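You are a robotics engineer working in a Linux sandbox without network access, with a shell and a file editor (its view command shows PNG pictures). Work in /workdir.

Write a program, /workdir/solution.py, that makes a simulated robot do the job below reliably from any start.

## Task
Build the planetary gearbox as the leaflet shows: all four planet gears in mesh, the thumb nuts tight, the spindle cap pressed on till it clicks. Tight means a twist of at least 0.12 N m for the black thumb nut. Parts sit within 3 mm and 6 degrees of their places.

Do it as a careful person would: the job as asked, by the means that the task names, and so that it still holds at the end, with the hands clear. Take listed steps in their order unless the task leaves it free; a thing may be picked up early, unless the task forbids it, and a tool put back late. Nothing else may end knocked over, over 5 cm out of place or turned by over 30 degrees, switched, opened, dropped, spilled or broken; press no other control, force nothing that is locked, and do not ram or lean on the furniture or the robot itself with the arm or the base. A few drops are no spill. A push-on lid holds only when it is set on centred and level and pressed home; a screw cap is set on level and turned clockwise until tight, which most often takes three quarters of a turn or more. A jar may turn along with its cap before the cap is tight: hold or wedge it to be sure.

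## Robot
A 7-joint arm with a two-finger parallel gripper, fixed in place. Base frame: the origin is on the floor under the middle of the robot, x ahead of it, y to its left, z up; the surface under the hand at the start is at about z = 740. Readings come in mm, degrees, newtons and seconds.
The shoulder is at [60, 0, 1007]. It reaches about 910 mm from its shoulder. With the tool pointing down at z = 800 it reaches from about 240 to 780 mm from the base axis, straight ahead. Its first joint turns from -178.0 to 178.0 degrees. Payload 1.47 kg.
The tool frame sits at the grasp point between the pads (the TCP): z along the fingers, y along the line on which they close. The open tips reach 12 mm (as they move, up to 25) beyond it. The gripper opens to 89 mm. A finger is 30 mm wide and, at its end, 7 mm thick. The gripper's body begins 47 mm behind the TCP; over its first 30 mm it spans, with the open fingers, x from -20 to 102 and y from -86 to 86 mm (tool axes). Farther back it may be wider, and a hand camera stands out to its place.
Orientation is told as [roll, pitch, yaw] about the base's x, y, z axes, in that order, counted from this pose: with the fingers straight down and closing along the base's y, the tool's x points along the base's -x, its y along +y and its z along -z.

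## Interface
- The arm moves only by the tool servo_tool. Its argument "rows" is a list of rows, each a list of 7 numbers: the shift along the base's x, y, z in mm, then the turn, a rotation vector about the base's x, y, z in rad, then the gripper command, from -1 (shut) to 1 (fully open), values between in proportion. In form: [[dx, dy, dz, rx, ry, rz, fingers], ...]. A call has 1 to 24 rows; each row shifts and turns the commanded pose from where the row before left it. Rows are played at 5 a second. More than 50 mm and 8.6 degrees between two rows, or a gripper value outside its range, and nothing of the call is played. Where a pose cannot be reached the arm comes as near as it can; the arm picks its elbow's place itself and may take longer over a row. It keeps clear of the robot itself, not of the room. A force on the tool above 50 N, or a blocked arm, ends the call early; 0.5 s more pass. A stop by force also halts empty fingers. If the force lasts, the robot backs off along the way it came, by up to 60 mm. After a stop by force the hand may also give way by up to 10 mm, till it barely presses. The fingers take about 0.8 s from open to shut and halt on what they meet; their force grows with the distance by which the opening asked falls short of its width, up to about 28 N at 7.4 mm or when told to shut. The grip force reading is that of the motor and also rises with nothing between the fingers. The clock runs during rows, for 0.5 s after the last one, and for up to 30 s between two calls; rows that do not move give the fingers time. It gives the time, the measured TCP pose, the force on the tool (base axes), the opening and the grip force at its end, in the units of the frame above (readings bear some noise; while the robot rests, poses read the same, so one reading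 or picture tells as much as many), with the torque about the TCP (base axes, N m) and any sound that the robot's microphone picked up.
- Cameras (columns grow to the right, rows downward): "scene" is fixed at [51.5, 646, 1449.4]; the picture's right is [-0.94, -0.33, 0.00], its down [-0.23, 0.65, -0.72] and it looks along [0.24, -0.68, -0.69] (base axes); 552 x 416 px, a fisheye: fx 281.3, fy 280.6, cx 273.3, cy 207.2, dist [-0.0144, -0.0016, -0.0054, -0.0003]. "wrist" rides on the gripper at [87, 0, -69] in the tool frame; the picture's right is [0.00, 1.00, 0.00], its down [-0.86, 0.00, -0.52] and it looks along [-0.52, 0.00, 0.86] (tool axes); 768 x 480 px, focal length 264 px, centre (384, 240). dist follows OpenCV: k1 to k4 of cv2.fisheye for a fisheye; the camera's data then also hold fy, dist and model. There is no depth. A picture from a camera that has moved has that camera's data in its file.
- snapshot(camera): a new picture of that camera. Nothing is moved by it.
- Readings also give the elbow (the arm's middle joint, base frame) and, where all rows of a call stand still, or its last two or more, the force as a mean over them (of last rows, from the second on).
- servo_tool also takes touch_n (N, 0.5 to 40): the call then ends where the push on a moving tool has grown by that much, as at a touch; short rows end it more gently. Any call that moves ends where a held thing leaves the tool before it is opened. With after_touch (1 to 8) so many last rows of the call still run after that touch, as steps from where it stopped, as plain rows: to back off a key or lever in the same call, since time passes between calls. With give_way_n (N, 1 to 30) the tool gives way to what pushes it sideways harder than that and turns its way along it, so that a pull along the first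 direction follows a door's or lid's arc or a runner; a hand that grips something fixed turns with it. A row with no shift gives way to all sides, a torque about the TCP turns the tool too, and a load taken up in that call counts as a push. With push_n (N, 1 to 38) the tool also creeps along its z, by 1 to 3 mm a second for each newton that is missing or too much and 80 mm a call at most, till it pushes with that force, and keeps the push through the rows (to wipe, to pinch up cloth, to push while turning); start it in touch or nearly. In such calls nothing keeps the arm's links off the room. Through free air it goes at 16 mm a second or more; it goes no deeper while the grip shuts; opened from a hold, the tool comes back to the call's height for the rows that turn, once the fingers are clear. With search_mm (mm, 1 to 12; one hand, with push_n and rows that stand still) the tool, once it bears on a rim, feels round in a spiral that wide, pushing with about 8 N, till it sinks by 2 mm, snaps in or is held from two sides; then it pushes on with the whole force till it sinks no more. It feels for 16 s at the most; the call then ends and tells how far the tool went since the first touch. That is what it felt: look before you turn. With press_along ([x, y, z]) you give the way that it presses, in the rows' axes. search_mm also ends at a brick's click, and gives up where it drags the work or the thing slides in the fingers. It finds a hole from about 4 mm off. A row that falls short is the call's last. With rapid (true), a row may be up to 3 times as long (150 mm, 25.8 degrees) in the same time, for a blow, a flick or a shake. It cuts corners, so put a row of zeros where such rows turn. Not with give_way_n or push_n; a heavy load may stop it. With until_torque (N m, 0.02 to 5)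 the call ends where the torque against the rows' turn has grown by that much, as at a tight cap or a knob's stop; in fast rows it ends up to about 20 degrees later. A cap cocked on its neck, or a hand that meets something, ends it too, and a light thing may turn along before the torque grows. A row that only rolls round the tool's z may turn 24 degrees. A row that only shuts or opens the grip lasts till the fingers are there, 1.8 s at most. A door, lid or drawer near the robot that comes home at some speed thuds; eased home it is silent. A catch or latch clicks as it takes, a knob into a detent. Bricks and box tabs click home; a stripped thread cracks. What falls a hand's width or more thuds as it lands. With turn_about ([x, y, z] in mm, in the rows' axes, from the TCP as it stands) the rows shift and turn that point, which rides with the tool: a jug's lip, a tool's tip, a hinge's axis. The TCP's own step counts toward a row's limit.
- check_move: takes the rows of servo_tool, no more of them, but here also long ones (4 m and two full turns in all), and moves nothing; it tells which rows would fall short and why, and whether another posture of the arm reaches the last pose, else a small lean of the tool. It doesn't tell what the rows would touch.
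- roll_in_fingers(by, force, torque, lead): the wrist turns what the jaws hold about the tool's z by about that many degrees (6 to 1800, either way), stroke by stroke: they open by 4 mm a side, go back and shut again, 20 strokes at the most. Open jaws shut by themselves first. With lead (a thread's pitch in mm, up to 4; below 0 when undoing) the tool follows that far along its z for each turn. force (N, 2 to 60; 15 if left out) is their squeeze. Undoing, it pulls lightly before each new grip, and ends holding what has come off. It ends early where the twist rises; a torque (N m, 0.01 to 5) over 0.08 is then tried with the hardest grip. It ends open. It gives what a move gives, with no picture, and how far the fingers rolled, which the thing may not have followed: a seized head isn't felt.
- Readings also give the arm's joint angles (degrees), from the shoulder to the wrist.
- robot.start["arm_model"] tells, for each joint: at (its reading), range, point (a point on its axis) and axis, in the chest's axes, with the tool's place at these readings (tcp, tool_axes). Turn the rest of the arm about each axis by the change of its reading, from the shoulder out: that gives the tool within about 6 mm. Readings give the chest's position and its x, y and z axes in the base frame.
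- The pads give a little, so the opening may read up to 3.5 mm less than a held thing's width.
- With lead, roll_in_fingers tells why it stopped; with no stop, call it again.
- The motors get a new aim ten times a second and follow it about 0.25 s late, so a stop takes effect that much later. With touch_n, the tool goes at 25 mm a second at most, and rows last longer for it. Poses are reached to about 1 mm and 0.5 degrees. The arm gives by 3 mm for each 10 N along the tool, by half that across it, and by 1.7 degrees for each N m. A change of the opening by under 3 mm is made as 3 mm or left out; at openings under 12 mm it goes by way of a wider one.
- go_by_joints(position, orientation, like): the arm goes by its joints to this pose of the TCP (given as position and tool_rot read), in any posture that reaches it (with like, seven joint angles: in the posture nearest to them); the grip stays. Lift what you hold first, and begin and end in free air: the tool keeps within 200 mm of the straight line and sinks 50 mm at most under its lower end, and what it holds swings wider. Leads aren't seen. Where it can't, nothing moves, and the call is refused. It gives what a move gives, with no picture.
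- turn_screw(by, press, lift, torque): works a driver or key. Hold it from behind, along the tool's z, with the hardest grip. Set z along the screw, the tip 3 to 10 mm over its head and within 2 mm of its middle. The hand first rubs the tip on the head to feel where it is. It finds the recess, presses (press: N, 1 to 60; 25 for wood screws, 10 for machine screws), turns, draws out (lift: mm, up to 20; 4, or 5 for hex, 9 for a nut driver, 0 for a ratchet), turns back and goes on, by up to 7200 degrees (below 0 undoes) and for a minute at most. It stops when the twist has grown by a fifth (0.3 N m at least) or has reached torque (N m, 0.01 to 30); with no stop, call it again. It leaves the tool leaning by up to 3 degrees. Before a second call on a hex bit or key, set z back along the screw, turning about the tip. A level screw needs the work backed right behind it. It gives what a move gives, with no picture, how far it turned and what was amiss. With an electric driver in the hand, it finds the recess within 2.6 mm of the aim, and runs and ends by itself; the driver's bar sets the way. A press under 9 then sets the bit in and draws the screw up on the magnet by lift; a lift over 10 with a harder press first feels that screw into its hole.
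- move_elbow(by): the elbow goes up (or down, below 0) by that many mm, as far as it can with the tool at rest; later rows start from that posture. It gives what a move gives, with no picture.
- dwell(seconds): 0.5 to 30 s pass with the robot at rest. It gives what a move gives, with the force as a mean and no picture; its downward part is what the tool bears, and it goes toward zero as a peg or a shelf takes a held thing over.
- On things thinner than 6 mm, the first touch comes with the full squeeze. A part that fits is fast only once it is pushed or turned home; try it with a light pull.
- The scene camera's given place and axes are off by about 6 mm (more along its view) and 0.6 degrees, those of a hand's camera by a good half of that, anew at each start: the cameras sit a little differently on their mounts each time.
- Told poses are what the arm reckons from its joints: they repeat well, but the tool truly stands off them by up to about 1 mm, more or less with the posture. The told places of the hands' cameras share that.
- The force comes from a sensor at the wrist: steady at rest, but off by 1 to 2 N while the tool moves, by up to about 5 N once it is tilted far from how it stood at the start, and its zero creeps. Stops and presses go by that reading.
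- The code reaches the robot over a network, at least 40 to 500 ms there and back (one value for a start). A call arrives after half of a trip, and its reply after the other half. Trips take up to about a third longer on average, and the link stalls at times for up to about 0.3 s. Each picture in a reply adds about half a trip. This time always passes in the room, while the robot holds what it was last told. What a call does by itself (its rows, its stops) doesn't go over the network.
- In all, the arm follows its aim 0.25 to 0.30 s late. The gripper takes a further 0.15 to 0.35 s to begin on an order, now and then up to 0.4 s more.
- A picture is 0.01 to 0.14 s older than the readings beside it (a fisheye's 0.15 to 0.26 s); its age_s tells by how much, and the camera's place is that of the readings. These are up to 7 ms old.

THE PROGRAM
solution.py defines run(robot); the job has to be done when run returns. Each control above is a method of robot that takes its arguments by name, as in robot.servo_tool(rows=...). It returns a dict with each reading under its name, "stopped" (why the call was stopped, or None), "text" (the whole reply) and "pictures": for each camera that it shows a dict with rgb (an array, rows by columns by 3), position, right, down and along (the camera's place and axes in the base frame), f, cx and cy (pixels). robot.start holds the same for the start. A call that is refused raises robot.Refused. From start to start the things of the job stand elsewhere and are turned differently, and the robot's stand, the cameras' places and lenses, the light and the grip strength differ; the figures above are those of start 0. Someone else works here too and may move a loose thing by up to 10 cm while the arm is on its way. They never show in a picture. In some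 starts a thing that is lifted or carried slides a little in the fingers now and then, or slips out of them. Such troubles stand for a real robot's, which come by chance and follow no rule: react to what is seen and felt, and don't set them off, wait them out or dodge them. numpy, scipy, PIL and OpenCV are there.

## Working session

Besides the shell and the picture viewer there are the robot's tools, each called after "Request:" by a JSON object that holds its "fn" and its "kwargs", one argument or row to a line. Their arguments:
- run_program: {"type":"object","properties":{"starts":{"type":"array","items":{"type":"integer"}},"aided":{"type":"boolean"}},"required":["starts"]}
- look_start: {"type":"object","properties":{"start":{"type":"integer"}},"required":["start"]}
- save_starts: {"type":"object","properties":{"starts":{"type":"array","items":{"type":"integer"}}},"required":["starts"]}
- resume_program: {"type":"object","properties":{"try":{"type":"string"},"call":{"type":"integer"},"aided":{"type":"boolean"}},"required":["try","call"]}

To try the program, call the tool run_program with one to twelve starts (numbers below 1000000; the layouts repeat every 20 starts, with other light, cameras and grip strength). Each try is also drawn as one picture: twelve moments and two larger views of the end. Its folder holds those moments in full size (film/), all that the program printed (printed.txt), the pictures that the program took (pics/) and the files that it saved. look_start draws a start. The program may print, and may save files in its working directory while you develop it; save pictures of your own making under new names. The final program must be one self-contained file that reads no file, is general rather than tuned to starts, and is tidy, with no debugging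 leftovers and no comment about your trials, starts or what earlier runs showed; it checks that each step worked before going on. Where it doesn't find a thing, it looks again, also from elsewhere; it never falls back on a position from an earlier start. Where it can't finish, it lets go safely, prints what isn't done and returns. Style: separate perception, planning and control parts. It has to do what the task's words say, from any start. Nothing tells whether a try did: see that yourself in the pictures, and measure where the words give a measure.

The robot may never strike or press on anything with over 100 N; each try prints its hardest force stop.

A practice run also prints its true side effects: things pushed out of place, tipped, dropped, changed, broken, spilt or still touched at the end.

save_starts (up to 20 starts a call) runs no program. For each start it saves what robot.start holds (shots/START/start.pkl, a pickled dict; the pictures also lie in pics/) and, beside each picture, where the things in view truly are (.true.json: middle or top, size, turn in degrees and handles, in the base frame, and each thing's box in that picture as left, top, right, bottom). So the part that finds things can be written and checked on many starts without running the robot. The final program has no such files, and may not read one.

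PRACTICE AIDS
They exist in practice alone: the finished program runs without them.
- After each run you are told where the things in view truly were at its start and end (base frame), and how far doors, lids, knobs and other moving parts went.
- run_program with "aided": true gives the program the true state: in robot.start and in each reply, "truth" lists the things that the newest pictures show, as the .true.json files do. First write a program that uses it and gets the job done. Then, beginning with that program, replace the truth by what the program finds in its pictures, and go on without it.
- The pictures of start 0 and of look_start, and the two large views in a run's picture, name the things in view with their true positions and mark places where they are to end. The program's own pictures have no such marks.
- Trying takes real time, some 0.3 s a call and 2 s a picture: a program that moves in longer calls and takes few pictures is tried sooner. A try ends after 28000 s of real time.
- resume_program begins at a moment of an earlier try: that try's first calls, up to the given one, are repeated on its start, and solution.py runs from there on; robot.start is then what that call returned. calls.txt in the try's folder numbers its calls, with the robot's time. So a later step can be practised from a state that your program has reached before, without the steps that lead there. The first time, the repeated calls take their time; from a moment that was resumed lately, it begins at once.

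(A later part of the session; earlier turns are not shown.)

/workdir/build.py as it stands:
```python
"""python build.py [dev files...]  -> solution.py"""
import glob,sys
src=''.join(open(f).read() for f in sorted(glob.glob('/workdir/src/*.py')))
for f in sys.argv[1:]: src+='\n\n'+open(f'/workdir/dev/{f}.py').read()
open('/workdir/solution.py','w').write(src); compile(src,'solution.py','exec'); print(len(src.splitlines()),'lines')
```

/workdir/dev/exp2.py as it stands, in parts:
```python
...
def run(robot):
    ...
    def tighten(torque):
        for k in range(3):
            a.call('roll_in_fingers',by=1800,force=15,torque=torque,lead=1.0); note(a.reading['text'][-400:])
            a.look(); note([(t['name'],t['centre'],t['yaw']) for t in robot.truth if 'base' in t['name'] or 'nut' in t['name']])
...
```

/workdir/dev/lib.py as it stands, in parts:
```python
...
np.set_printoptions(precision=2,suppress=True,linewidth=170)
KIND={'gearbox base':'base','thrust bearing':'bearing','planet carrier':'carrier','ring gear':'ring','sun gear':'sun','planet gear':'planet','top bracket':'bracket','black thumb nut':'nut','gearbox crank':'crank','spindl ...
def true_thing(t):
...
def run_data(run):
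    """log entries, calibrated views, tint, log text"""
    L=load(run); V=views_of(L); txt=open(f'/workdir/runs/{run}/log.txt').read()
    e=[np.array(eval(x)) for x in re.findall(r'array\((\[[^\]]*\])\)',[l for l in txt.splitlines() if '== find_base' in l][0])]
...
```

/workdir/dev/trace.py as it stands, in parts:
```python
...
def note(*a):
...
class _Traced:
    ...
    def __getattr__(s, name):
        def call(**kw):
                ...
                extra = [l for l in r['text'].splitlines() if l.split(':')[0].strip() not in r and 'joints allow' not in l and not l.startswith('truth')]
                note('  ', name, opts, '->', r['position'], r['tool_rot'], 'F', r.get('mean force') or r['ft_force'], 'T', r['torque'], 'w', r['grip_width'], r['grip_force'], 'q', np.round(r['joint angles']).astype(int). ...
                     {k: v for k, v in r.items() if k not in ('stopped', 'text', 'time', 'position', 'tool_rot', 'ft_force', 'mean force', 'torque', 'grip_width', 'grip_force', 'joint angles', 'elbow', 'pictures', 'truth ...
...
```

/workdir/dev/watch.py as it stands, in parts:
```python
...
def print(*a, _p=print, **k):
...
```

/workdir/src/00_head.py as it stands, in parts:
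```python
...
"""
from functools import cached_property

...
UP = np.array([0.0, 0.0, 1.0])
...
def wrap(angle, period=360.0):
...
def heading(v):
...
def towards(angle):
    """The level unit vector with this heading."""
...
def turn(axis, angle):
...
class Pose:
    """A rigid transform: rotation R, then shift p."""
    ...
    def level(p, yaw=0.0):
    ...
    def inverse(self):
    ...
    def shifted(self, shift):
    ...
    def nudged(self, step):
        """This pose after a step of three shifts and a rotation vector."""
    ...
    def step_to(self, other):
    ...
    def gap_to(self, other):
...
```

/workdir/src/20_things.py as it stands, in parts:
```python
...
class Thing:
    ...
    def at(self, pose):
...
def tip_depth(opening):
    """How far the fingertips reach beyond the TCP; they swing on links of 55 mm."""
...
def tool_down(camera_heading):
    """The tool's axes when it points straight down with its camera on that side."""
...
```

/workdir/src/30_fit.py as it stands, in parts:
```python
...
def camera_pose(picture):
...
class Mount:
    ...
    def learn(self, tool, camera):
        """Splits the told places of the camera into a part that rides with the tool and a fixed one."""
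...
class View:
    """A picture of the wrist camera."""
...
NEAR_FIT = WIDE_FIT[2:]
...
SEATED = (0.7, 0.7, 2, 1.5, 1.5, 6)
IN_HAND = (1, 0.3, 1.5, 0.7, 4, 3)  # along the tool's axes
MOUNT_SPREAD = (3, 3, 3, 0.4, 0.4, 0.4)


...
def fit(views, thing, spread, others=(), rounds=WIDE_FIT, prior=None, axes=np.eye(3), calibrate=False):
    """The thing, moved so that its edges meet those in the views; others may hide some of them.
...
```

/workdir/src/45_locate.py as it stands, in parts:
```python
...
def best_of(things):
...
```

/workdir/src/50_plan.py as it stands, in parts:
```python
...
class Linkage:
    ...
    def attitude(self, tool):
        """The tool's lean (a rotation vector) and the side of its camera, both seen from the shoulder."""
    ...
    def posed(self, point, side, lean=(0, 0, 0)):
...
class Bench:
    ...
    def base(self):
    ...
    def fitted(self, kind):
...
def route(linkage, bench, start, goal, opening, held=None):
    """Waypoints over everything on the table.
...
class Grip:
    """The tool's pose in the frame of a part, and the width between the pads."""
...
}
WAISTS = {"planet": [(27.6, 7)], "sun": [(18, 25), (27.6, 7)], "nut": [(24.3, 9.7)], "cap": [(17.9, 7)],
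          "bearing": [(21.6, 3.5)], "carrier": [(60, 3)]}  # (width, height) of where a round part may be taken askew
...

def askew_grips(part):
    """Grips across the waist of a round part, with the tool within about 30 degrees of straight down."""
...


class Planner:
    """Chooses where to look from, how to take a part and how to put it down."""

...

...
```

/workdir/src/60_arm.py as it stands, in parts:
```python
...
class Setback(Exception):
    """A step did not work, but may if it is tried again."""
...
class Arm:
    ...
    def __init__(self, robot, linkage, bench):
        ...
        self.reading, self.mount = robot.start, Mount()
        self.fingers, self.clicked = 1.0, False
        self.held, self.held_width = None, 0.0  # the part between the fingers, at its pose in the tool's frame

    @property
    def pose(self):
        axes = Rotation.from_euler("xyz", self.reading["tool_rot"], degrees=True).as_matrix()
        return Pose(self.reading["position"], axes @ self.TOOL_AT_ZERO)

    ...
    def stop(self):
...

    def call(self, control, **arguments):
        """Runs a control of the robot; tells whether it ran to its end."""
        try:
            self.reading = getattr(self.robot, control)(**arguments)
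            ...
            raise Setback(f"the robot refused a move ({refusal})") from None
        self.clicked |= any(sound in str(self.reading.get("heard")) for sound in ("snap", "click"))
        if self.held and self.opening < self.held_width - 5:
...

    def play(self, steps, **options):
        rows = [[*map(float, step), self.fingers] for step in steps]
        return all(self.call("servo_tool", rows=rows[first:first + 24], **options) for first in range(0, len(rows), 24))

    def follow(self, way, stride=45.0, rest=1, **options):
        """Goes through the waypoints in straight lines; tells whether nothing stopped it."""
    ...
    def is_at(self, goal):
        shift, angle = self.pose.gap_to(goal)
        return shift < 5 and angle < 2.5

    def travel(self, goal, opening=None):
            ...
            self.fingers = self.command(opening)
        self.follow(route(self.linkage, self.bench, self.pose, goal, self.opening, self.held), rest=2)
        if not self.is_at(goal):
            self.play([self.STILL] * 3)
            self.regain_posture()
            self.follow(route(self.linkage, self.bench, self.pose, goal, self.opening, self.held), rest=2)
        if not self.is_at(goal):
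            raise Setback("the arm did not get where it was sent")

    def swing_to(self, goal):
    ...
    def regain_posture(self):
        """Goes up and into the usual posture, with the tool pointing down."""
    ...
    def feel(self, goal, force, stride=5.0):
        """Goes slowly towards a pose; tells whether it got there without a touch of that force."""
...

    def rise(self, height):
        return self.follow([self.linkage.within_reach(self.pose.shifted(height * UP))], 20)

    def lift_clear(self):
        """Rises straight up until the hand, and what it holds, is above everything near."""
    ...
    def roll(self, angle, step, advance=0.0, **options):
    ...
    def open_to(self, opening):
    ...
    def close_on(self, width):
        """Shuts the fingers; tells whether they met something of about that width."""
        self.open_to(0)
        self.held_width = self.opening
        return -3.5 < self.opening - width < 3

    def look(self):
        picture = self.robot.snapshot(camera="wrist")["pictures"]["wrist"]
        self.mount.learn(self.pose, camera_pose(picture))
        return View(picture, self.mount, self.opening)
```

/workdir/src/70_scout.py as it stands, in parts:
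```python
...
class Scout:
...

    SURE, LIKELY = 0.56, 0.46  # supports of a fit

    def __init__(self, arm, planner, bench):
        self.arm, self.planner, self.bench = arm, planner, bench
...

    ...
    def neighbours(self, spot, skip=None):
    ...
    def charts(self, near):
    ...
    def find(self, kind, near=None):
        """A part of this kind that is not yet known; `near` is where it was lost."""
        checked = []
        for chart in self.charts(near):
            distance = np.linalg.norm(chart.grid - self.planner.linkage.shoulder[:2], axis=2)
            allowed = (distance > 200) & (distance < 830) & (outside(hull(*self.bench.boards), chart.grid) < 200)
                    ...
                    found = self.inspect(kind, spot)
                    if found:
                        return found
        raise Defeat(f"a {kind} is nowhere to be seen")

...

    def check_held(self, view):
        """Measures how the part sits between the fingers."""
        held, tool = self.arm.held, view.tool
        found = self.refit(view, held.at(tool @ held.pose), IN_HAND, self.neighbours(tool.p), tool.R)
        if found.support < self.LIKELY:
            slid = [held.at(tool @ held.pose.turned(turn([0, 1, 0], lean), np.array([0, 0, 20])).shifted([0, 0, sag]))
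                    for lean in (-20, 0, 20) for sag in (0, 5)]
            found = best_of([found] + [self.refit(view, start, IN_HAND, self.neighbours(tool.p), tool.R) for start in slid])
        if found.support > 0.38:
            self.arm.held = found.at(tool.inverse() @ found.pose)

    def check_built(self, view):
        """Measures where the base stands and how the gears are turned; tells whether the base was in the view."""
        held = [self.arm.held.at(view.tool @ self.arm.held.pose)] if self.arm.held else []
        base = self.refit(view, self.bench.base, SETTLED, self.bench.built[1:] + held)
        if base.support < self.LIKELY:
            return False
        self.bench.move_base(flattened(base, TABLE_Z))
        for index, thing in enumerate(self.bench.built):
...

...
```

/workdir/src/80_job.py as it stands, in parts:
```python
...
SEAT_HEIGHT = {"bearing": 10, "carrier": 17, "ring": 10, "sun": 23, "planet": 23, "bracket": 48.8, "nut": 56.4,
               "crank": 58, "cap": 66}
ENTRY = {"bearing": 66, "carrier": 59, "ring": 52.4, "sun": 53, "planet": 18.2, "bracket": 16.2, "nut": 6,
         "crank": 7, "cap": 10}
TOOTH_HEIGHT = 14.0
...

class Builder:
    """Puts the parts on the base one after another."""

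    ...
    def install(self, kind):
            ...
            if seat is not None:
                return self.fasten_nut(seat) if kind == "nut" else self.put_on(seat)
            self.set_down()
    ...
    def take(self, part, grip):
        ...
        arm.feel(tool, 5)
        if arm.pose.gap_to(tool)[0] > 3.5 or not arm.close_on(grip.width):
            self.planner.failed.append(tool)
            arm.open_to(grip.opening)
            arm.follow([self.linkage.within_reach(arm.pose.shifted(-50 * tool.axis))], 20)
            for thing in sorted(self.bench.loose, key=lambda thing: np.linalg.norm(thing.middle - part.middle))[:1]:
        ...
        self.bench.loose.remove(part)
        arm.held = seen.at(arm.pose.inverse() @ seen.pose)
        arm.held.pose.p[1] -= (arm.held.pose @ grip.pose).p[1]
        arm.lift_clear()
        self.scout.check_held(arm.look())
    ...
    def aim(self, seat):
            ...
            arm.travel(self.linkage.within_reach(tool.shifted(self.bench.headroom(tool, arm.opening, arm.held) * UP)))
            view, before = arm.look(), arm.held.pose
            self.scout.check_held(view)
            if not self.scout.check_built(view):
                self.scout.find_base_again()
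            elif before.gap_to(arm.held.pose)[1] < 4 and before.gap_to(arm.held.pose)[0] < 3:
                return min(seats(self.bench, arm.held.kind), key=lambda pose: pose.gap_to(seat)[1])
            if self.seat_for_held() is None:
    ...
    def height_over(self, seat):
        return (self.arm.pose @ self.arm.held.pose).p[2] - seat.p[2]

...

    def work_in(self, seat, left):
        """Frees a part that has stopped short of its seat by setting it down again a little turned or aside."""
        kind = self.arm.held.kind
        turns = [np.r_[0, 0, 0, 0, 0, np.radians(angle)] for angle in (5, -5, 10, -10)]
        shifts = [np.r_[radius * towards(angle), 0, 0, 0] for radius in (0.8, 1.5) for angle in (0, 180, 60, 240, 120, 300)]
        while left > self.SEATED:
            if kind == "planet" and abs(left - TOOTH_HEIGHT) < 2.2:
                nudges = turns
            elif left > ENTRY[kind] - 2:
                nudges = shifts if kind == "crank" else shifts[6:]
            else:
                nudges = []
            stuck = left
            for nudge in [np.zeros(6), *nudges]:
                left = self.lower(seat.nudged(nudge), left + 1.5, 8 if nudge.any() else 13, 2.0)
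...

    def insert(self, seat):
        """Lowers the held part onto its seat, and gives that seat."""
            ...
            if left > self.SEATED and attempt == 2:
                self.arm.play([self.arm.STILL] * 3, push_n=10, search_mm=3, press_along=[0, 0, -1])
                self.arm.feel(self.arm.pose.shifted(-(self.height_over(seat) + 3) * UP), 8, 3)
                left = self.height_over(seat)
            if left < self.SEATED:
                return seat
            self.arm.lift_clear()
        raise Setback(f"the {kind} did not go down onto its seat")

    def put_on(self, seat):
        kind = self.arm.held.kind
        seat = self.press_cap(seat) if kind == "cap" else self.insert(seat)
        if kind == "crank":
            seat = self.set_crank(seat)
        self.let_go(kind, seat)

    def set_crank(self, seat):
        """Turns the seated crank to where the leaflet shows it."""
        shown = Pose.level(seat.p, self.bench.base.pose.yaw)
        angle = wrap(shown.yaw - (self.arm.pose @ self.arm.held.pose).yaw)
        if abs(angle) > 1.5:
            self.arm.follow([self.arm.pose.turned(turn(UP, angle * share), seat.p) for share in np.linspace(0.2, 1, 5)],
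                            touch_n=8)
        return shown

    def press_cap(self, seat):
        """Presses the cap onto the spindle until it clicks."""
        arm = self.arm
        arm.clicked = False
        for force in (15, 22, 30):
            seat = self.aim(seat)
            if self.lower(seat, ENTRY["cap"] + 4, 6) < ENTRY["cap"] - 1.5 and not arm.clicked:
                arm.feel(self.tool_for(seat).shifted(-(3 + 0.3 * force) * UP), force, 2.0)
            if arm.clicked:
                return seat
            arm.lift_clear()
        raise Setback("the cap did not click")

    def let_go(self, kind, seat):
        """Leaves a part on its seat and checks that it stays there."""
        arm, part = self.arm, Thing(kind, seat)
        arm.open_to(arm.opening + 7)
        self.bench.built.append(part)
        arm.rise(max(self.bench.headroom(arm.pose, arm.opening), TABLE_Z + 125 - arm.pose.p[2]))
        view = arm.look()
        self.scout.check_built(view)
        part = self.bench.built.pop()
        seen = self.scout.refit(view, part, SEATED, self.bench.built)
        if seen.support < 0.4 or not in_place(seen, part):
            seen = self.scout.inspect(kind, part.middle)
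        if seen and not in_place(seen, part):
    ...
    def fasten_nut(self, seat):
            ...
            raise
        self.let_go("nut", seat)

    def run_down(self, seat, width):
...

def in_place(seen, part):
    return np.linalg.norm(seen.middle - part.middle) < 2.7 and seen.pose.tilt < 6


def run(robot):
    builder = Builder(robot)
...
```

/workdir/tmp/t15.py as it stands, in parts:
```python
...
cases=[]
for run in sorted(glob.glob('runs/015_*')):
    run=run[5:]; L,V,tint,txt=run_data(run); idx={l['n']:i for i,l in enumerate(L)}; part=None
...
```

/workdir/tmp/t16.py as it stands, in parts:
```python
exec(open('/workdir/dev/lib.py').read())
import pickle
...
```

```bash
cd /workdir && cat > tmp/t18.py <<'E'
exec(open('/workdir/dev/lib.py').read())
for d in sorted(glob.glob('runs/015_*')):
    txt=open(d+'/log.txt').read()
    m=re.search(r'#(\d+)\] == choose \(crank',txt)
    if not m: continue
    L=load(d[5:]); n0=int(m[1]); out=[]
    seg=txt[m.start():]; seg=seg[:seg.index('== choose (cap')]
    for mm in re.finditer(r"#(\d+)\] == check_built.*'sun', \[[^\]]*\], (\S+), (\S+)\)",seg):
        l=[l for l in L if l['n']==int(mm[1])][0]; T={t['name']:t for t in l['truth']}
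        by=T['gearbox base']['yaw']
        out.append(f"est{mm[2]}(s{mm[3]}) true {wrap(T['sun gear']['yaw']-by,60) if 'sun gear' in T else None} crank {wrap(T['gearbox crank']['yaw']-by):.0f}")
    print(d[-2:],out,re.findall(r'== lower\s+-> (\S+)',seg),re.findall(r'check_held\s+(.*) cpu',seg)[-1],re.findall(r'seen crank (.*)',seg)[-1])
E
python tmp/t18.py
```

```text
45 ['est-11.0(s0.7) true -10.0 crank -10', 'est-11.0(s0.7) true -6.0 crank 0'] ['-2.7'] p[ 0.  -0.2 26.4] axis[-0.3  0.2] yaw0.7 s0.53 [ 0.5  0.1 -2.1] [0.8 0.8 0.1] s0.55
47 ['est-0.2(s0.7) true 0.0 crank 0', 'est-0.2(s0.7) true 0.0 crank -2'] ['7.3', '5.6', '-1.7'] p[ 0.1  0.1 26.8] axis[0.4 0.3] yaw-179.6 s0.73 [ 0.3 -0.3 -0.9] [-0.6 -1.2 -2.4] s0.78
48 ['est17.6(s0.72) true 17.0 crank 16', 'est17.6(s0.72) true 5.0 crank 1'] ['-2.5'] p[ 8.2 28.9 36.6] axis[0.1 0.4] yaw-104.9 s0.71 [ 0.1 -0.5 -2.1] [-1.2 -0.7  1.5] s0.73
50 ['est2.9(s0.61) true 4.0 crank 6', 'est2.9(s0.61) true 3.0 crank 0'] ['-2.0'] p[  7.4 -29.2  36.3] axis[-0.4  0.2] yaw105.8 s0.63 [ 0.3  0.4 -0.7] [-0.4  1.6  0.3] s0.63
53 ['est2.1(s0.62) true -1.0 crank 1', 'est2.1(s0.62) true 2.0 crank 2'] ['5.5', '3.6', '-3.4'] p[  2.6 -29.1  37.7] axis[ 0.7 -0.3] yaw105.1 s0.63 [ 0.5  1.2 -1.5] [-0.6  1.8  1.6] s0.67
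56 ['est-2.1(s0.64) true 0.0 crank -3', 'est-2.1(s0.64) true -1.0 crank 0'] ['-2.1'] p[-3.9 28.9 36.5] axis[-0.4  0.3] yaw-74.3 s0.64 [ 1.   0.6 -1.7] [-0.5 -1.7 -0.2] s0.64
58 ['est-10.1(s0.46) true -3.0 crank -8', 'est-10.1(s0.46) true -7.0 crank -4'] ['6.1', '4.4', '3.0', '-3.0'] p[-0.8 -0.3 26.8] axis[0.2 0.2] yaw-0.7 s0.66 [ 0.2  0.2 -1.7] [-0.   0.6 -3.7] s0.67
59 ['est-2.5(s0.64) true -4.0 crank 0', 'est-2.5(s0.64) true -1.0 crank -1'] ['-1.5'] p[ 15.  -26.4  36. ] axis[0.7 0.4] yaw120.3 s0.67 [-0.3  0.2 -1.5] [ 2.7 -0.9 -1.2] s0.64
```

```bash
cd /workdir && cp -r src tmp/src_015 && python - <<'E'
import re
def sub(path, old, new):
    s=open(path).read(); assert s.count(old)==1,(path,old,s.count(old)); open(path,'w').write(s.replace(old,new))

# ---- arm: tracked pose
A='src/60_arm.py'
sub(A,'''        self.fingers, self.clicked = 1.0, False
        self.held, self.held_width = None, 0.0  # the part between the fingers, at its pose in the tool's frame

    @property
    def pose(self):
''','''        self.pose = self.measured  # where the tool was last sent or seen, which is steadier than a reading
        self.fingers, self.clicked = 1.0, False
        self.held, self.held_width = None, 0.0  # the part between the fingers, at its pose in the tool's frame

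    @property
    def measured(self):
''')
sub(A,'''    def call(self, control, **arguments):
        """Runs a control of the robot; tells whether it ran to its end."""
''','''    def call(self, control, goal=None, **arguments):
        """Runs a control of the robot that should leave the tool at `goal`; tells whether it ran to its end."""
''')
sub(A,'''        self.clicked |= any''','''        self.pose = goal if goal and not self.stop and self.is_at(goal) else self.measured
        self.clicked |= any''')
sub(A,'''        rows = [[*map(float, step), self.fingers] for step in steps]
        return all(self.call("servo_tool", rows=rows[first:first + 24], **options) for first in range(0, len(rows), 24))
''','''        for first in range(0, len(steps), 24):
            batch = steps[first:first + 24]
            rows = [[*map(float, step), self.fingers] for step in batch]
            if not self.call("servo_tool", reduce(Pose.nudged, batch, self.pose), rows=rows, **options):
                return False
        return True
''')
sub(A,'''        shift, angle = self.pose.gap_to(goal)
        return shift < 5''','''        shift, angle = self.measured.gap_to(goal)
        return shift < 5''')
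sub(A,'''        self.follow(route(self.linkage, self.bench, self.pose, goal, self.opening, self.held), rest=2)
        if not self.is_at(goal):
            self.play([self.STILL] * 3)
            self.regain_posture()
            self.follow(route(self.linkage, self.bench, self.pose, goal, self.opening, self.held), rest=2)
        if not self.is_at(goal):
            raise Setback("the arm did not get where it was sent")
''','''        for _ in range(2):
            way = route(self.linkage, self.bench, self.pose, goal, self.opening, self.held)
            self.follow(way, 21 if self.held else 45, rest=2)
            if self.is_at(goal):
                return
            self.play([self.STILL] * 3)
            self.regain_posture()
        raise Setback("the arm did not get where it was sent")
''')
sub(A,'''        """Shuts the fingers; tells whether they met something of about that width."""
        self.open_to(0)
''','''        """Grips with the full force; tells whether the fingers met something of about that width."""
        self.open_to(width - 12 if width > 30 else 0)
''')
sub(A,'''        self.mount.learn(self.pose, camera_pose(picture))
        return View(picture, self.mount, self.opening)
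''','''        self.mount.learn(self.measured, camera_pose(picture))
        view = View(picture, self.mount, self.opening)
        self.pose = view.tool
        return view
''')
sub('src/00_head.py','import cached_property','import cached_property, reduce')

# ---- grips
P='src/50_plan.py'
sub(P,'"sun": [(18, 25), (27.6, 7)]','"sun": [(18, 25), (18, 31), (27.6, 7)]')
s=open(P).read()
a=s.index('def askew_grips'); b=s.index('class Planner')
s=s[:a]+'''def widest_between_pads(shape, tool, width):
    """The width of what comes between the pads when they shut on a part, all in the part's frame."""
    x, y, z = tool.inverse()(shape.skin).T
    return 2 * np.abs(y[(np.abs(x) < 16) & (z < tip_depth(width) + 1)]).max(initial=0)


def askew_grips(part):
    """Grips across the waist of a round part, with the tool within about 30 degrees of straight down."""
    down = part.pose.R.T @ -UP
    sides = [Pose.level((0, 0, 0), side) for side in heading(down) + np.arange(0, 360, 15)]
    for (width, height), lean in product(WAISTS.get(part.kind, ()), range(-175, 181, 5)):
        axes = tool_down(0) @ turn([0, 1, 0], lean)
        upright = [side for side in sides if side(axes[:, 2]) @ down > 0.85]
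        for offset, bite in ((0, 9), (0, 6), (5, 6), (-5, 6), (9, 5), (-9, 5)) if upright else ():
            pose = Pose(height * UP + axes @ [offset, 0, bite - tip_depth(width)], axes)
            if widest_between_pads(part.shape, pose, width) < width + 1.4:
                for side in upright:
                    yield Grip(side @ pose, width, 1 + abs(offset) / 9 + 4 * abs(side(axes[:, 1]) @ down))


'''+s[b:]
open(P,'w').write(s)
sub('src/00_head.py','import cached_property, reduce\n','import cached_property, reduce\nfrom itertools import product\n')

# ---- scout
S='src/70_scout.py'
sub(S,'SURE, LIKELY = 0.56, 0.46','SURE, LIKELY = 0.6, 0.46')
sub(S,'''        checked = []
        for chart in self.charts(near):
''','''        checked, doubtful = [], []
        for count, chart in enumerate(self.charts(near)):
''')
sub(S,'''                    if found:
                        return found
        raise Defeat''','''                    if found and found.support > self.SURE:
                        return found
                    doubtful += [found] if found else []
            if doubtful and count >= 8:
                break
        if doubtful:
            return best_of(doubtful)
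        raise Defeat''')
s=open(S).read()
a=s.index('    def check_held'); b=s.index('    def check_built')
s=s[:a]+'''    def check_held(self, view):
        """Measures how the part sits between the fingers; tells whether it is still as it was taken."""
        arm, tool, others = self.arm, view.tool, self.neighbours(view.tool.p)
        taken = arm.held.at(tool @ arm.taken)
        found = self.refit(view, taken, IN_HAND, others, tool.R)
        if found.support < self.LIKELY:
            slid = [taken.at(tool @ arm.taken.turned(turn([0, 1, 0], lean), 20 * UP).shifted(sag * UP))
                    for lean in (-20, 0, 20) for sag in (0, 5)]
            found = best_of([found] + [self.refit(view, start, IN_HAND, others, tool.R) for start in slid])
        change = arm.taken.step_to(tool.inverse() @ found.pose)
        firm = found.support < 0.38 or np.all(np.abs(np.r_[change[:3], np.degrees(change[3:])]) < self.SLIDE)
        if firm:
            found = fit([view], taken, FIRM, others, NEAR_FIT, axes=tool.R)
        arm.held = found.at(tool.inverse() @ found.pose)
        arm.taken = arm.taken if firm else arm.held.pose
        return firm

'''+s[b:]
open(S,'w').write(s)
sub(S,'''  # supports of a fit
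''','''  # supports of a fit
    SLIDE = (1.3, 1.3, 2.2, 3.5, 3.5, 3.5)  # a held part that seems to have moved less than this has not slid
''')
sub('src/30_fit.py','''IN_HAND = (1, 0.3, 1.5, 0.7, 4, 3)  # along the tool's axes
''','''IN_HAND = (1, 0.3, 1.5, 0.7, 4, 3)  # along the tool's axes
FIRM = (0.3, 0.3, 0.3, 0.3, 0.5, 1)
''')
sub(A,'''        self.held, self.held_width = None, 0.0  # the part between the fingers, at its pose in the tool's frame
''','''        self.held, self.held_width = None, 0.0  # the part between the fingers, at its pose in the tool's frame
        self.taken = Pose()  # that pose when the part was taken or last slid
''')

# ---- job
J='src/80_job.py'
sub(J,'"crank": 58, "cap": 66}','"crank": 57, "cap": 66}')
sub(J,'"crank": 7, "cap": 10}','"crank": 8, "cap": 10}')
sub(J,'''        if arm.pose.gap_to(tool)[0] > 3.5 or not arm.close_on(grip.width):
            self.planner.failed.append(tool)
            arm.open_to(grip.opening)
''','''        if arm.measured.gap_to(tool)[0] > 3.5 or not arm.close_on(grip.width):
            self.planner.failed.append(tool)
            arm.open_to(max(grip.opening, arm.opening + 7))
''')
sub(J,'''        arm.held = seen.at(arm.pose.inverse() @ seen.pose)
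        arm.held.pose.p[1] -= (arm.held.pose @ grip.pose).p[1]
''','''        arm.taken = arm.pose.inverse() @ seen.pose
        arm.taken.p[1] -= (arm.taken @ grip.pose).p[1]
        arm.held = seen.at(arm.taken)
''')
sub(J,'''            view, before = arm.look(), arm.held.pose
            self.scout.check_held(view)
            if not self.scout.check_built(view):
                self.scout.find_base_again()
            elif before.gap_to(arm.held.pose)[1] < 4 and before.gap_to(arm.held.pose)[0] < 3:
''','''            view = arm.look()
            firm = self.scout.check_held(view)
            if not self.scout.check_built(view):
                self.scout.find_base_again()
            elif firm:
''')
sub(J,'return (self.arm.pose @ self.arm.held.pose).p[2] - seat.p[2]','return (self.arm.measured @ self.arm.held.pose).p[2] - seat.p[2]')
E
grep -n "arm.pose\|self.pose" src/80_job.py src/70_scout.py | cut -c1-170
```

```text
src/80_job.py:81:            self.missing.append((held.kind, (self.arm.pose @ held.pose).p))
src/80_job.py:137:            arm.follow([self.linkage.within_reach(arm.pose.shifted(-50 * tool.axis))], 20)
src/80_job.py:142:        arm.taken = arm.pose.inverse() @ seen.pose
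src/80_job.py:154:        part = arm.held.at(arm.pose @ arm.held.pose)
src/80_job.py:163:        arm.follow([self.linkage.within_reach(arm.pose.shifted(-30 * tool.axis + 5 * UP))], 15)
src/80_job.py:233:                self.arm.feel(self.arm.pose.shifted(-(self.height_over(seat) + 3) * UP), 8, 3)
src/80_job.py:250:        angle = wrap(shown.yaw - (self.arm.pose @ self.arm.held.pose).yaw)
src/80_job.py:252:            self.arm.follow([self.arm.pose.turned(turn(UP, angle * share), seat.p) for share in np.linspace(0.2, 1, 5)],
src/80_job.py:274:        arm.rise(max(self.bench.headroom(arm.pose, arm.opening), TABLE_Z + 125 - arm.pose.p[2]))
src/80_job.py:294:        start, width = arm.pose.shifted(-1.2 * UP), arm.held_width
src/80_job.py:312:            arm.roll(self.linkage.attitude(arm.pose)[1] - self.STROKE, 23.5)
src/80_job.py:324:        room = min(40, self.linkage.attitude(arm.pose)[1] + self.STROKE + 12)
src/80_job.py:325:        arm.follow([arm.pose.shifted(-3 * UP)], 1.5)
src/80_job.py:327:        arm.follow([arm.pose.shifted(0.5 * UP)])
src/70_scout.py:46:        return [self.look_from(pose) for pose in sorted(poses, key=lambda pose: self.arm.pose.gap_to(pose)[0])]
```

```bash
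cd /workdir && python - <<'E'
def sub(path, old, new):
    s=open(path).read(); assert s.count(old)==1,(path,old,s.count(old)); open(path,'w').write(s.replace(old,new))
def between(path, a, b, new):
    s=open(path).read(); i=s.index(a); j=s.index(b,i); open(path,'w').write(s[:i]+new+s[j:])
J='src/80_job.py'
sub(J,'''class Builder:
''','''def nudges(kind, left):
    """Small turns and shifts that may free a part which sticks this far over its seat."""
    turns = [np.r_[0, 0, 0, 0, 0, np.radians(angle)] for angle in (5, -5, 10, -10)]
    near, far = ([np.r_[radius * towards(angle), 0, 0, 0] for angle in (0, 180, 60, 240, 120, 300)] for radius in (0.8, 1.5))
    if kind == "planet" and abs(left - TOOTH_HEIGHT) < 2.2:
        return turns + near
    if kind == "crank":
        return turns[:2] + near + far
    return far if left > ENTRY[kind] - 2 else near


def in_place(seen, part):
    askew = part.kind == "crank" and abs(wrap(seen.pose.yaw - part.pose.yaw)) > 4
    return np.linalg.norm(seen.middle - part.middle) < 2.7 and seen.pose.tilt < 6 and not askew


class Builder:
''')
between(J,'def in_place(seen, part):\n    return','def run(robot)','')
between(J,'    def work_in','    def insert','''    def work_in(self, seat, left):
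        """Frees a part that has stopped short of its seat by setting it down again a little turned or aside."""
        while left > self.SEATED:
            stuck = left
            for nudge in [np.zeros(6), *nudges(self.arm.held.kind, left)]:
                left = self.lower(seat.nudged(nudge), left + 1.5, 8 if nudge.any() else 13, 2.0)
                if left < max(stuck - 2, self.SEATED):
                    seat = seat.nudged(nudge)
                    break
            else:
                break
        return left

''')
sub(J,'''                self.arm.play([self.arm.STILL] * 3, push_n=10, search_mm=3, press_along=[0, 0, -1])
''','''                self.arm.spiral(10, 3)
''')
sub('src/60_arm.py','''    def rise(self, height):
''','''    def spiral(self, force, width):
        """Feels round for a hole while pressing down."""
        self.play([self.STILL] * 3, push_n=force, search_mm=width, press_along=[0, 0, -1])
        self.pose = self.measured

    def rise(self, height):
''')
between(J,'    def put_on','    def let_go','''    def put_on(self, seat):
        kind = self.arm.held.kind
        if kind == "nut":
            seat = self.fasten_nut(seat)
        elif kind == "cap":
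            seat = self.press_cap(seat)
        else:
            seat = self.insert(seat)
        self.let_go(kind, self.set_crank(seat) if kind == "crank" else seat)

    def set_crank(self, seat):
        """Turns the seated crank to where the leaflet shows it."""
        arm, shown = self.arm, Pose.level(seat.p, self.bench.base.pose.yaw)
        for _ in range(3):
            crank = self.scout.refit(arm.look(), arm.held.at(arm.measured @ arm.held.pose), SEATED, self.bench.built)
            angle = wrap(shown.yaw - crank.pose.yaw)
            if abs(angle) < 1.5:
                break
            arm.follow([arm.pose.turned(turn(UP, angle * share), seat.p) for share in np.linspace(0.2, 1, 5)], touch_n=8)
        return shown

    def press_cap(self, seat):
        """Sets the cap on the spindle and presses it with the shut fingertips until it clicks."""
        arm = self.arm
        arm.clicked = False
        for _ in range(3):
            seat = self.aim(seat)
            if self.lower(seat, ENTRY["cap"] + 4, 6) < ENTRY["cap"] - 1.5:
                break
            arm.lift_clear()
        else:
            raise Setback("the cap did not go onto the spindle")
        top = seat([0, 0, arm.held.shape.height])
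        tool = self.linkage.posed(top + tip_depth(0) * UP, self.linkage.attitude(arm.pose)[1])
        arm.open_to(arm.opening + 7)
        arm.follow([tool.shifted(16 * UP)], 10)
        arm.open_to(0)
        for force in (15, 25, 35):
            if not arm.clicked:
                arm.feel(tool.shifted(-(3 + 0.3 * force) * UP), force, 2.0)
                arm.follow([tool.shifted(12 * UP)], 10)
        if not arm.clicked:
            self.missing.append(("cap", top))
            raise Setback("the cap did not click")
        return seat

''')
sub(J,'return self.fasten_nut(seat) if kind == "nut" else self.put_on(seat)','return self.put_on(seat)')
sub(J,'''        self.let_go("nut", seat)
''','''        return seat
''')
E
cat > dev/exp6.py <<'E'
# ---- dev: nut torque experiment ----
_take_stock = Builder.take_stock
def _ts(s): _take_stock(s); s.steps = ["ring", "bracket", "nut", "nut", "nut", "cap"]
Builder.take_stock = _ts
def _true(s, seat):
    T = s.arm.robot.truth or []
    n = [t for t in T if t['name'] == 'black thumb nut' and np.linalg.norm(np.array(t['centre'][:2]) - seat.p[:2]) < 12]
    b = [t for t in T if t['name'] == 'gearbox base']
    return f"nut {n[0]['yaw'] if n else None} base {b[0]['yaw'] if b else None} {b[0]['centre'][:2] if b else None}"
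def _steps(s, seat, width, press, count, step, height):
    arm = s.arm
    arm.open_to(width + 9)
    arm.roll(s.linkage.attitude(arm.pose)[1] - s.STROKE, 23.5)
    arm.follow([s.linkage.posed(seat.p + (height + tip_depth(width)) * UP, s.STROKE)])
    arm.look(); arm.play([arm.STILL] * 3)
    note('EXP zero', arm.reading['torque'], _true(s, seat), 'press', press, 'height', height)
    arm.close_on(width)
    if press: arm.follow([arm.pose.shifted(-press * UP)], 1.5)
    for k in range(count):
        arm.play([np.r_[0, 0, 0, 0, 0, -np.radians(step / 2)]] * 2)
        note('EXP', (k + 1) * step, 'Tz', arm.reading['torque'][2], 'F', arm.reading['ft_force'], 'z', arm.reading['position'][2], 'w', arm.opening, _true(s, seat))
    arm.open_to(width + 9)
    note('EXP open', arm.reading['torque'], _true(s, seat))
def _run_down(s, seat, width):
    arm, sweep = s.arm, 2 * s.STROKE
    grip_height = 8.5 + tip_depth(width); which = len(s.bench.fitted('nut'))
    for stroke in range(1, 10):
        left = max(5.5 - stroke * sweep / 360, 0)
        arm.roll(s.linkage.attitude(arm.pose)[1] - s.STROKE, 23.5)
        arm.follow([s.linkage.posed(seat.p + (left + grip_height) * UP, s.STROKE)])
        arm.close_on(width)
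        done = not arm.roll(sweep, 23.5 if left > 1.5 else 12.1, sweep / 360, until_torque=0.06) and stroke >= 6
        note('EXP stroke', stroke, s.STROKE - s.linkage.attitude(arm.pose)[1], arm.stop[:30])
        arm.open_to(width + 9)
        if done: break
    if which == 2:
        arm.roll(s.linkage.attitude(arm.pose)[1] - 60, 23.5)
        arm.follow([s.linkage.posed(seat.p + grip_height * UP, 60)])
        arm.look(); note('EXP before roll', _true(s, seat))
        arm.call('roll_in_fingers', by=180, force=40, torque=0.18, lead=1)
        note('EXP rolled', arm.reading['text'][:400].replace('\n', ' | '), _true(s, seat))
    _steps(s, seat, width, 2 if which == 1 else 0, 18, 5, 8.5)
    _steps(s, seat, width, 0, 8, 5, 5.5)
Builder.run_down = _run_down
E
python build.py watch trace exp6 && python tmp/t8.py 15 7 8 10 19
```

```text
2080 lines
15 carrier(t0 gc0.0 ln0 sd12 cl3.6/6.0 2.2s) RESTAGE sun(t103 ln18 sd137 cl4.4 -> tip20 drop0.0 ln[-52. -39.   0.] sd-53 q[105.  27.   0. 134. -95.  62. 159.] 0.0+3.2s) planet(t0 gc0.0 ln0 sd11 cl6.0/1.5 2.0s) planet(t22 gc0.0 ln22 sd-10 cl6.0/1.5 2.1s) planet(t24 gc0.0 ln24 sd11 cl6.0/1.5 1.9s) planet(t27 gc0.0 ln27 sd4 cl6.0/1.5 1.7s) RESTAGE nut(t56 ln9 sd-42 cl6.0 -> tip5 drop0.0 ln[  8. -60.   0.] sd7 q[  1.  43.   0. 145. -13. -68.  -2.] 0.4+3.7s) crank(t0 gc3.0 ln0 sd74 cl6.0/2.9 1.3s)
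7 carrier(t15 gc2.4 ln10 sd74 cl5.4/6.0 2.4s) ring(t6 gc0.6 ln6 sd-48 cl6.0/6.0 0.0s) planet(t0 gc0.2 ln0 sd1 cl6.0/1.5 2.2s) planet(t32 gc0.0 ln32 sd-7 cl6.0/1.5 1.3s) RESTAGE planet(t125 ln20 sd-138 cl3.6 -> tip40 drop0.0 ln[-47. -45.   0.] sd-46 q[  52.   24.    0.  140. -105.   60.  163.] 0.1+1.4s) planet(t0 gc0.2 ln0 sd1 cl6.0/1.5 2.3s) nut(t50 gc0.8 ln50 sd64 cl3.7/6.0 2.2s) crank(t0 gc3.3 ln0 sd62 cl6.0/4.1 0.8s)
8 carrier(t1 gc0.0 ln1 sd-37 cl3.1/6.0 3.2s) planet(t0 gc0.4 ln0 sd-6 cl6.0/1.5 2.2s) planet(t0 gc0.2 ln0 sd6 cl6.0/1.5 2.2s) planet(t29 gc0.0 ln29 sd-6 cl6.0/1.5 1.5s) RESTAGE nut(t88 ln13 sd-136 cl2.9 -> tip10 drop0.0 ln[-55. -35.   0.] sd-57 q[-22.  32.   0. 125. -90.  63. 154.] 0.1+1.5s) crank(t0 gc5.3 ln6 sd-19 cl6.0/4.2 2.2s)
10 carrier(t17 gc2.0 ln14 sd-54 cl3.9/6.0 2.3s) planet(t0 gc0.0 ln0 sd6 cl6.0/1.5 1.9s) planet(t1 gc0.0 ln1 sd-4 cl6.0/1.5 1.9s) RESTAGE planet(t125 ln20 sd-139 cl3.9 -> tip40 drop0.0 ln[-44. -48.   0.] sd-42 q[  75.   28.    0.  132. -110.   57.  160.] 0.1+1.4s) nut(t15 gc0.5 ln15 sd-40 cl4.5/6.0 1.8s) crank(t0 gc3.0 ln0 sd-24 cl6.0/3.9 0.7s)
19 carrier(t0 gc0.0 ln0 sd35 cl3.7/6.0 1.9s) planet(t0 gc0.2 ln0 sd3 cl6.0/1.5 1.9s) RESTAGE planet(t90 ln30 sd-29 cl4.9 -> tip40 drop0.0 ln[-5. 19.  0.] sd14 q[ 63.  41.   0.  89.  -4.  70. -10.] 0.1+1.3s) planet(t0 gc0.2 ln0 sd-1 cl6.0/1.5 1.7s) RESTAGE nut(t47 ln8 sd-42 cl6.0 -> tip5 drop0.0 ln[ 19. -46.   0.] sd23 q[   7.   26.    0.  124.  130.   26. -150.] 0.7+3.7s) crank(t0 gc3.3 ln0 sd-53 cl6.0/3.0 0.9s)
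```

Request:
{"fn": "run_program", "kwargs": {
  "starts": [57,60,63,64],
  "aided": true
}}

```text
start 57: the program ran to its end; ended at 699 s after 405 calls; force stops 0; side effects: none; picture: runs/016_start57/film.png
truly, at the start (base frame, mm): gearbox base middle [398.0, 252.0, 778.0], turned -43.0 degrees; thrust bearing middle [237.0, 329.0, 759.0], turned -45.0 degrees; planet carrier middle [361.0, 385.0, 758.0], turned -46.0 degrees; ring gear middle [241.0, 587.0, 768.0], turned -8.0 degrees; sun gear middle [192.0, 376.0, 770.0], turned -45.0 degrees; planet gear middle [57.0, 474.0, 757.0], turned 90.0 degrees; planet gear middle [146.0, 419.0, 760.0], turned -45.0 degrees; planet gear middle [516.0, 218.0, 757.0], turned -130.0 degrees; planet gear middle [465.0, 106.0, 760.0], turned 110.0 degrees; top bracket middle [660.0, 95.0, 753.0], turned -42.0 degrees; gearbox crank middle [609.0, 203.0, 765.0], turned -151.0 degrees; black thumb nut middle [502.0, 150.0, 756.0], turned -42.0 degrees; black thumb nut middle [568.0, 69.0, 756.0], turned 104.0 degrees; black thumb nut middle [541.0, 20.0, 756.0], turned 34.0 degrees; gear board middle [226.0, 453.0, 750.0], turned -45.0 degrees
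truly, at the end (base frame, mm): gearbox base middle [399.0, 252.0, 778.0], turned -44.0 degrees; thrust bearing middle [237.0, 329.0, 759.0], turned -45.0 degrees; planet carrier middle [361.0, 385.0, 758.0], turned -46.0 degrees; ring gear middle [405.0, 258.0, 769.0], turned -44.0 degrees; sun gear middle [192.0, 376.0, 770.0], turned -45.0 degrees; planet gear middle [57.0, 474.0, 757.0], turned 90.0 degrees; planet gear middle [146.0, 419.0, 760.0], turned -45.0 degrees; planet gear middle [516.0, 218.0, 757.0], turned -130.0 degrees; planet gear middle [465.0, 106.0, 760.0], turned 110.0 degrees; top bracket middle [408.0, 262.0, 793.0], turned -44.0 degrees; gearbox crank middle [609.0, 203.0, 765.0], turned -151.0 degrees; black thumb nut middle [436.0, 291.0, 803.0], turned -79.0 degrees; black thumb nut middle [346.0, 265.0, 803.0], turned 74.0 degrees; black thumb nut middle [414.0, 200.0, 803.0], turned -10.0 degrees; spindle cap middle [399.0, 252.0, 813.0], turned 158.0 degrees; gearbox leaflet middle [642.0, 418.0, 873.0], turned -43.0 degrees
The gearbox is built.

start 60: the program ran to its end; ended at 723 s after 411 calls; force stops 0; side effects: none; picture: runs/016_start60/film.png
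truly, at the start (base frame, mm): gearbox base middle [432.0, 303.0, 778.0], turned -39.0 degrees; thrust bearing middle [289.0, 366.0, 759.0], turned -35.0 degrees; planet carrier middle [375.0, 450.0, 761.0], turned -88.0 degrees; ring gear middle [217.0, 611.0, 768.0], turned 40.0 degrees; sun gear middle [237.0, 405.0, 770.0], turned -35.0 degrees; planet gear middle [121.0, 485.0, 760.0], turned -35.0 degrees; planet gear middle [179.0, 416.0, 760.0], turned -92.0 degrees; planet gear middle [476.0, 123.0, 756.0], turned -62.0 degrees; planet gear middle [583.0, 270.0, 756.0], turned -78.0 degrees; top bracket middle [708.0, 125.0, 753.0], turned -47.0 degrees; gearbox crank middle [623.0, 220.0, 765.0], turned -168.0 degrees; black thumb nut middle [557.0, 94.0, 756.0], turned 94.0 degrees; black thumb nut middle [588.0, 136.0, 756.0], turned 27.0 degrees; black thumb nut middle [593.0, 57.0, 756.0], turned -47.0 degrees; spindle cap middle [635.0, 11.0, 756.0], turned -47.0 degrees; cover board middle [635.0, 133.0, 744.0], turned -47.0 degrees
truly, at the end (base frame, mm): gearbox base middle [433.0, 303.0, 778.0], turned -39.0 degrees; thrust bearing middle [289.0, 366.0, 759.0], turned -35.0 degrees; planet carrier middle [375.0, 450.0, 761.0], turned -88.0 degrees; ring gear middle [438.0, 309.0, 769.0], turned -39.0 degrees; sun gear middle [237.0, 405.0, 770.0], turned -35.0 degrees; planet gear middle [121.0, 485.0, 760.0], turned -35.0 degrees; planet gear middle [179.0, 416.0, 760.0], turned -92.0 degrees; planet gear middle [475.0, 123.0, 756.0], turned -62.0 degrees; planet gear middle [583.0, 270.0, 756.0], turned -78.0 degrees; top bracket middle [441.0, 314.0, 793.0], turned -39.0 degrees; gearbox crank middle [623.0, 220.0, 765.0], turned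 -168.0 degrees; black thumb nut middle [467.0, 345.0, 803.0], turned 51.0 degrees; black thumb nut middle [379.0, 311.0, 803.0], turned 2.0 degrees; black thumb nut middle [452.0, 252.0, 803.0], turned -99.0 degrees; spindle cap middle [433.0, 303.0, 815.0], turned 8.0 degrees; gearbox leaflet middle [653.0, 477.0, 873.0], turned -42.0 degrees
The gearbox is built.

start 63: the program ran to its end; ended at 943 s after 464 calls; force stops 0; side effects: none; picture: runs/016_start63/film.png
truly, at the start (base frame, mm): gearbox base middle [460.0, 386.0, 778.0], turned -52.0 degrees; thrust bearing middle [272.0, 435.0, 759.0], turned -45.0 degrees; planet carrier middle [350.0, 476.0, 761.0], turned 168.0 degrees; ring gear middle [206.0, 687.0, 768.0], turned 57.0 degrees; sun gear middle [204.0, 523.0, 770.0], turned 82.0 degrees; planet gear middle [117.0, 551.0, 760.0], turned 67.0 degrees; planet gear middle [155.0, 496.0, 757.0], turned -118.0 degrees; planet gear middle [441.0, 212.0, 757.0], turned -137.0 degrees; planet gear middle [666.0, 63.0, 756.0], turned 85.0 degrees; top bracket middle [688.0, 201.0, 753.0], turned -45.0 degrees; gearbox crank middle [615.0, 331.0, 765.0], turned -77.0 degrees; black thumb nut middle [532.0, 309.0, 751.0], turned -139.0 degrees; black thumb nut middle [570.0, 219.0, 756.0], turned -45.0 degrees; black thumb nut middle [577.0, 127.0, 756.0], turned -45.0 degrees; spindle cap middle [612.0, 157.0, 756.0], turned 152.0 degrees; gear board middle [262.0, 559.0, 750.0], turned -45.0 degrees
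truly, at the end (base frame, mm): gearbox base middle [461.0, 386.0, 778.0], turned -52.0 degrees; thrust bearing middle [272.0, 435.0, 759.0], turned -45.0 degrees; planet carrier middle [350.0, 476.0, 761.0], turned 168.0 degrees; ring gear middle [454.0, 389.0, 769.0], turned 68.0 degrees; sun gear middle [204.0, 523.0, 770.0], turned 82.0 degrees; planet gear middle [117.0, 551.0, 760.0], turned 67.0 degrees; planet gear middle [155.0, 496.0, 757.0], turned -118.0 degrees; planet gear middle [441.0, 212.0, 757.0], turned -137.0 degrees; planet gear middle [666.0, 63.0, 756.0], turned 85.0 degrees; top bracket middle [472.0, 394.0, 793.0], turned -53.0 degrees; gearbox crank middle [615.0, 331.0, 765.0], turned -77.0 degrees; black thumb nut middle [469.0, 332.0, 803.0], turned 61.0 degrees; black thumb nut middle [411.0, 406.0, 803.0], turned -41.0 degrees; spindle cap middle [461.0, 386.0, 813.0], turned -179.0 degrees; cover board middle [615.0, 205.0, 744.0], turned -45.0 degrees; gear board middle [262.0, 559.0, 750.0], turned -45.0 degrees
The gearbox is built.

start 64: the program ran to its end; ended at 838 s after 408 calls; force stops 0; side effects: none; picture: runs/016_start64/film.png
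truly, at the start (base frame, mm): gearbox base middle [483.0, 216.0, 778.0], turned -63.0 degrees; thrust bearing middle [333.0, 279.0, 759.0], turned -47.0 degrees; planet carrier middle [398.0, 327.0, 761.0], turned 57.0 degrees; ring gear middle [294.0, 512.0, 768.0], turned 135.0 degrees; sun gear middle [262.0, 322.0, 770.0], turned -29.0 degrees; planet gear middle [175.0, 450.0, 756.0], turned -57.0 degrees; planet gear middle [245.0, 372.0, 760.0], turned -47.0 degrees; planet gear middle [744.0, -32.0, 760.0], turned -55.0 degrees; planet gear middle [554.0, 115.0, 760.0], turned -67.0 degrees; top bracket middle [746.0, 72.0, 753.0], turned -41.0 degrees; gearbox crank middle [674.0, 167.0, 765.0], turned -77.0 degrees; black thumb nut middle [600.0, 166.0, 756.0], turned -103.0 degrees; black thumb nut middle [626.0, 81.0, 756.0], turned -41.0 degrees; black thumb nut middle [640.0, -10.0, 756.0], turned -41.0 degrees; spindle cap middle [687.0, -50.0, 756.0], turned -41.0 degrees; cover board middle [672.0, 71.0, 744.0], turned -41.0 degrees
truly, at the end (base frame, mm): gearbox base middle [484.0, 215.0, 778.0], turned -63.0 degrees; thrust bearing middle [333.0, 279.0, 759.0], turned -47.0 degrees; planet carrier middle [398.0, 327.0, 761.0], turned 57.0 degrees; ring gear middle [484.0, 207.0, 769.0], turned 176.0 degrees; sun gear middle [262.0, 322.0, 770.0], turned -29.0 degrees; planet gear middle [175.0, 450.0, 756.0], turned -57.0 degrees; planet gear middle [245.0, 372.0, 760.0], turned -47.0 degrees; planet gear middle [744.0, -32.0, 760.0], turned -55.0 degrees; planet gear middle [554.0, 115.0, 760.0], turned -67.0 degrees; top bracket middle [497.0, 222.0, 793.0], turned -63.0 degrees; gearbox crank middle [674.0, 167.0, 765.0], turned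 -77.0 degrees; black thumb nut middle [439.0, 245.0, 803.0], turned -151.0 degrees; black thumb nut middle [532.0, 240.0, 803.0], turned -95.0 degrees; black thumb nut middle [481.0, 162.0, 803.0], turned -81.0 degrees; spindle cap middle [484.0, 215.0, 813.0], turned -11.0 degrees; gear board middle [325.0, 403.0, 750.0], turned -47.0 degrees
The gearbox is built.
```

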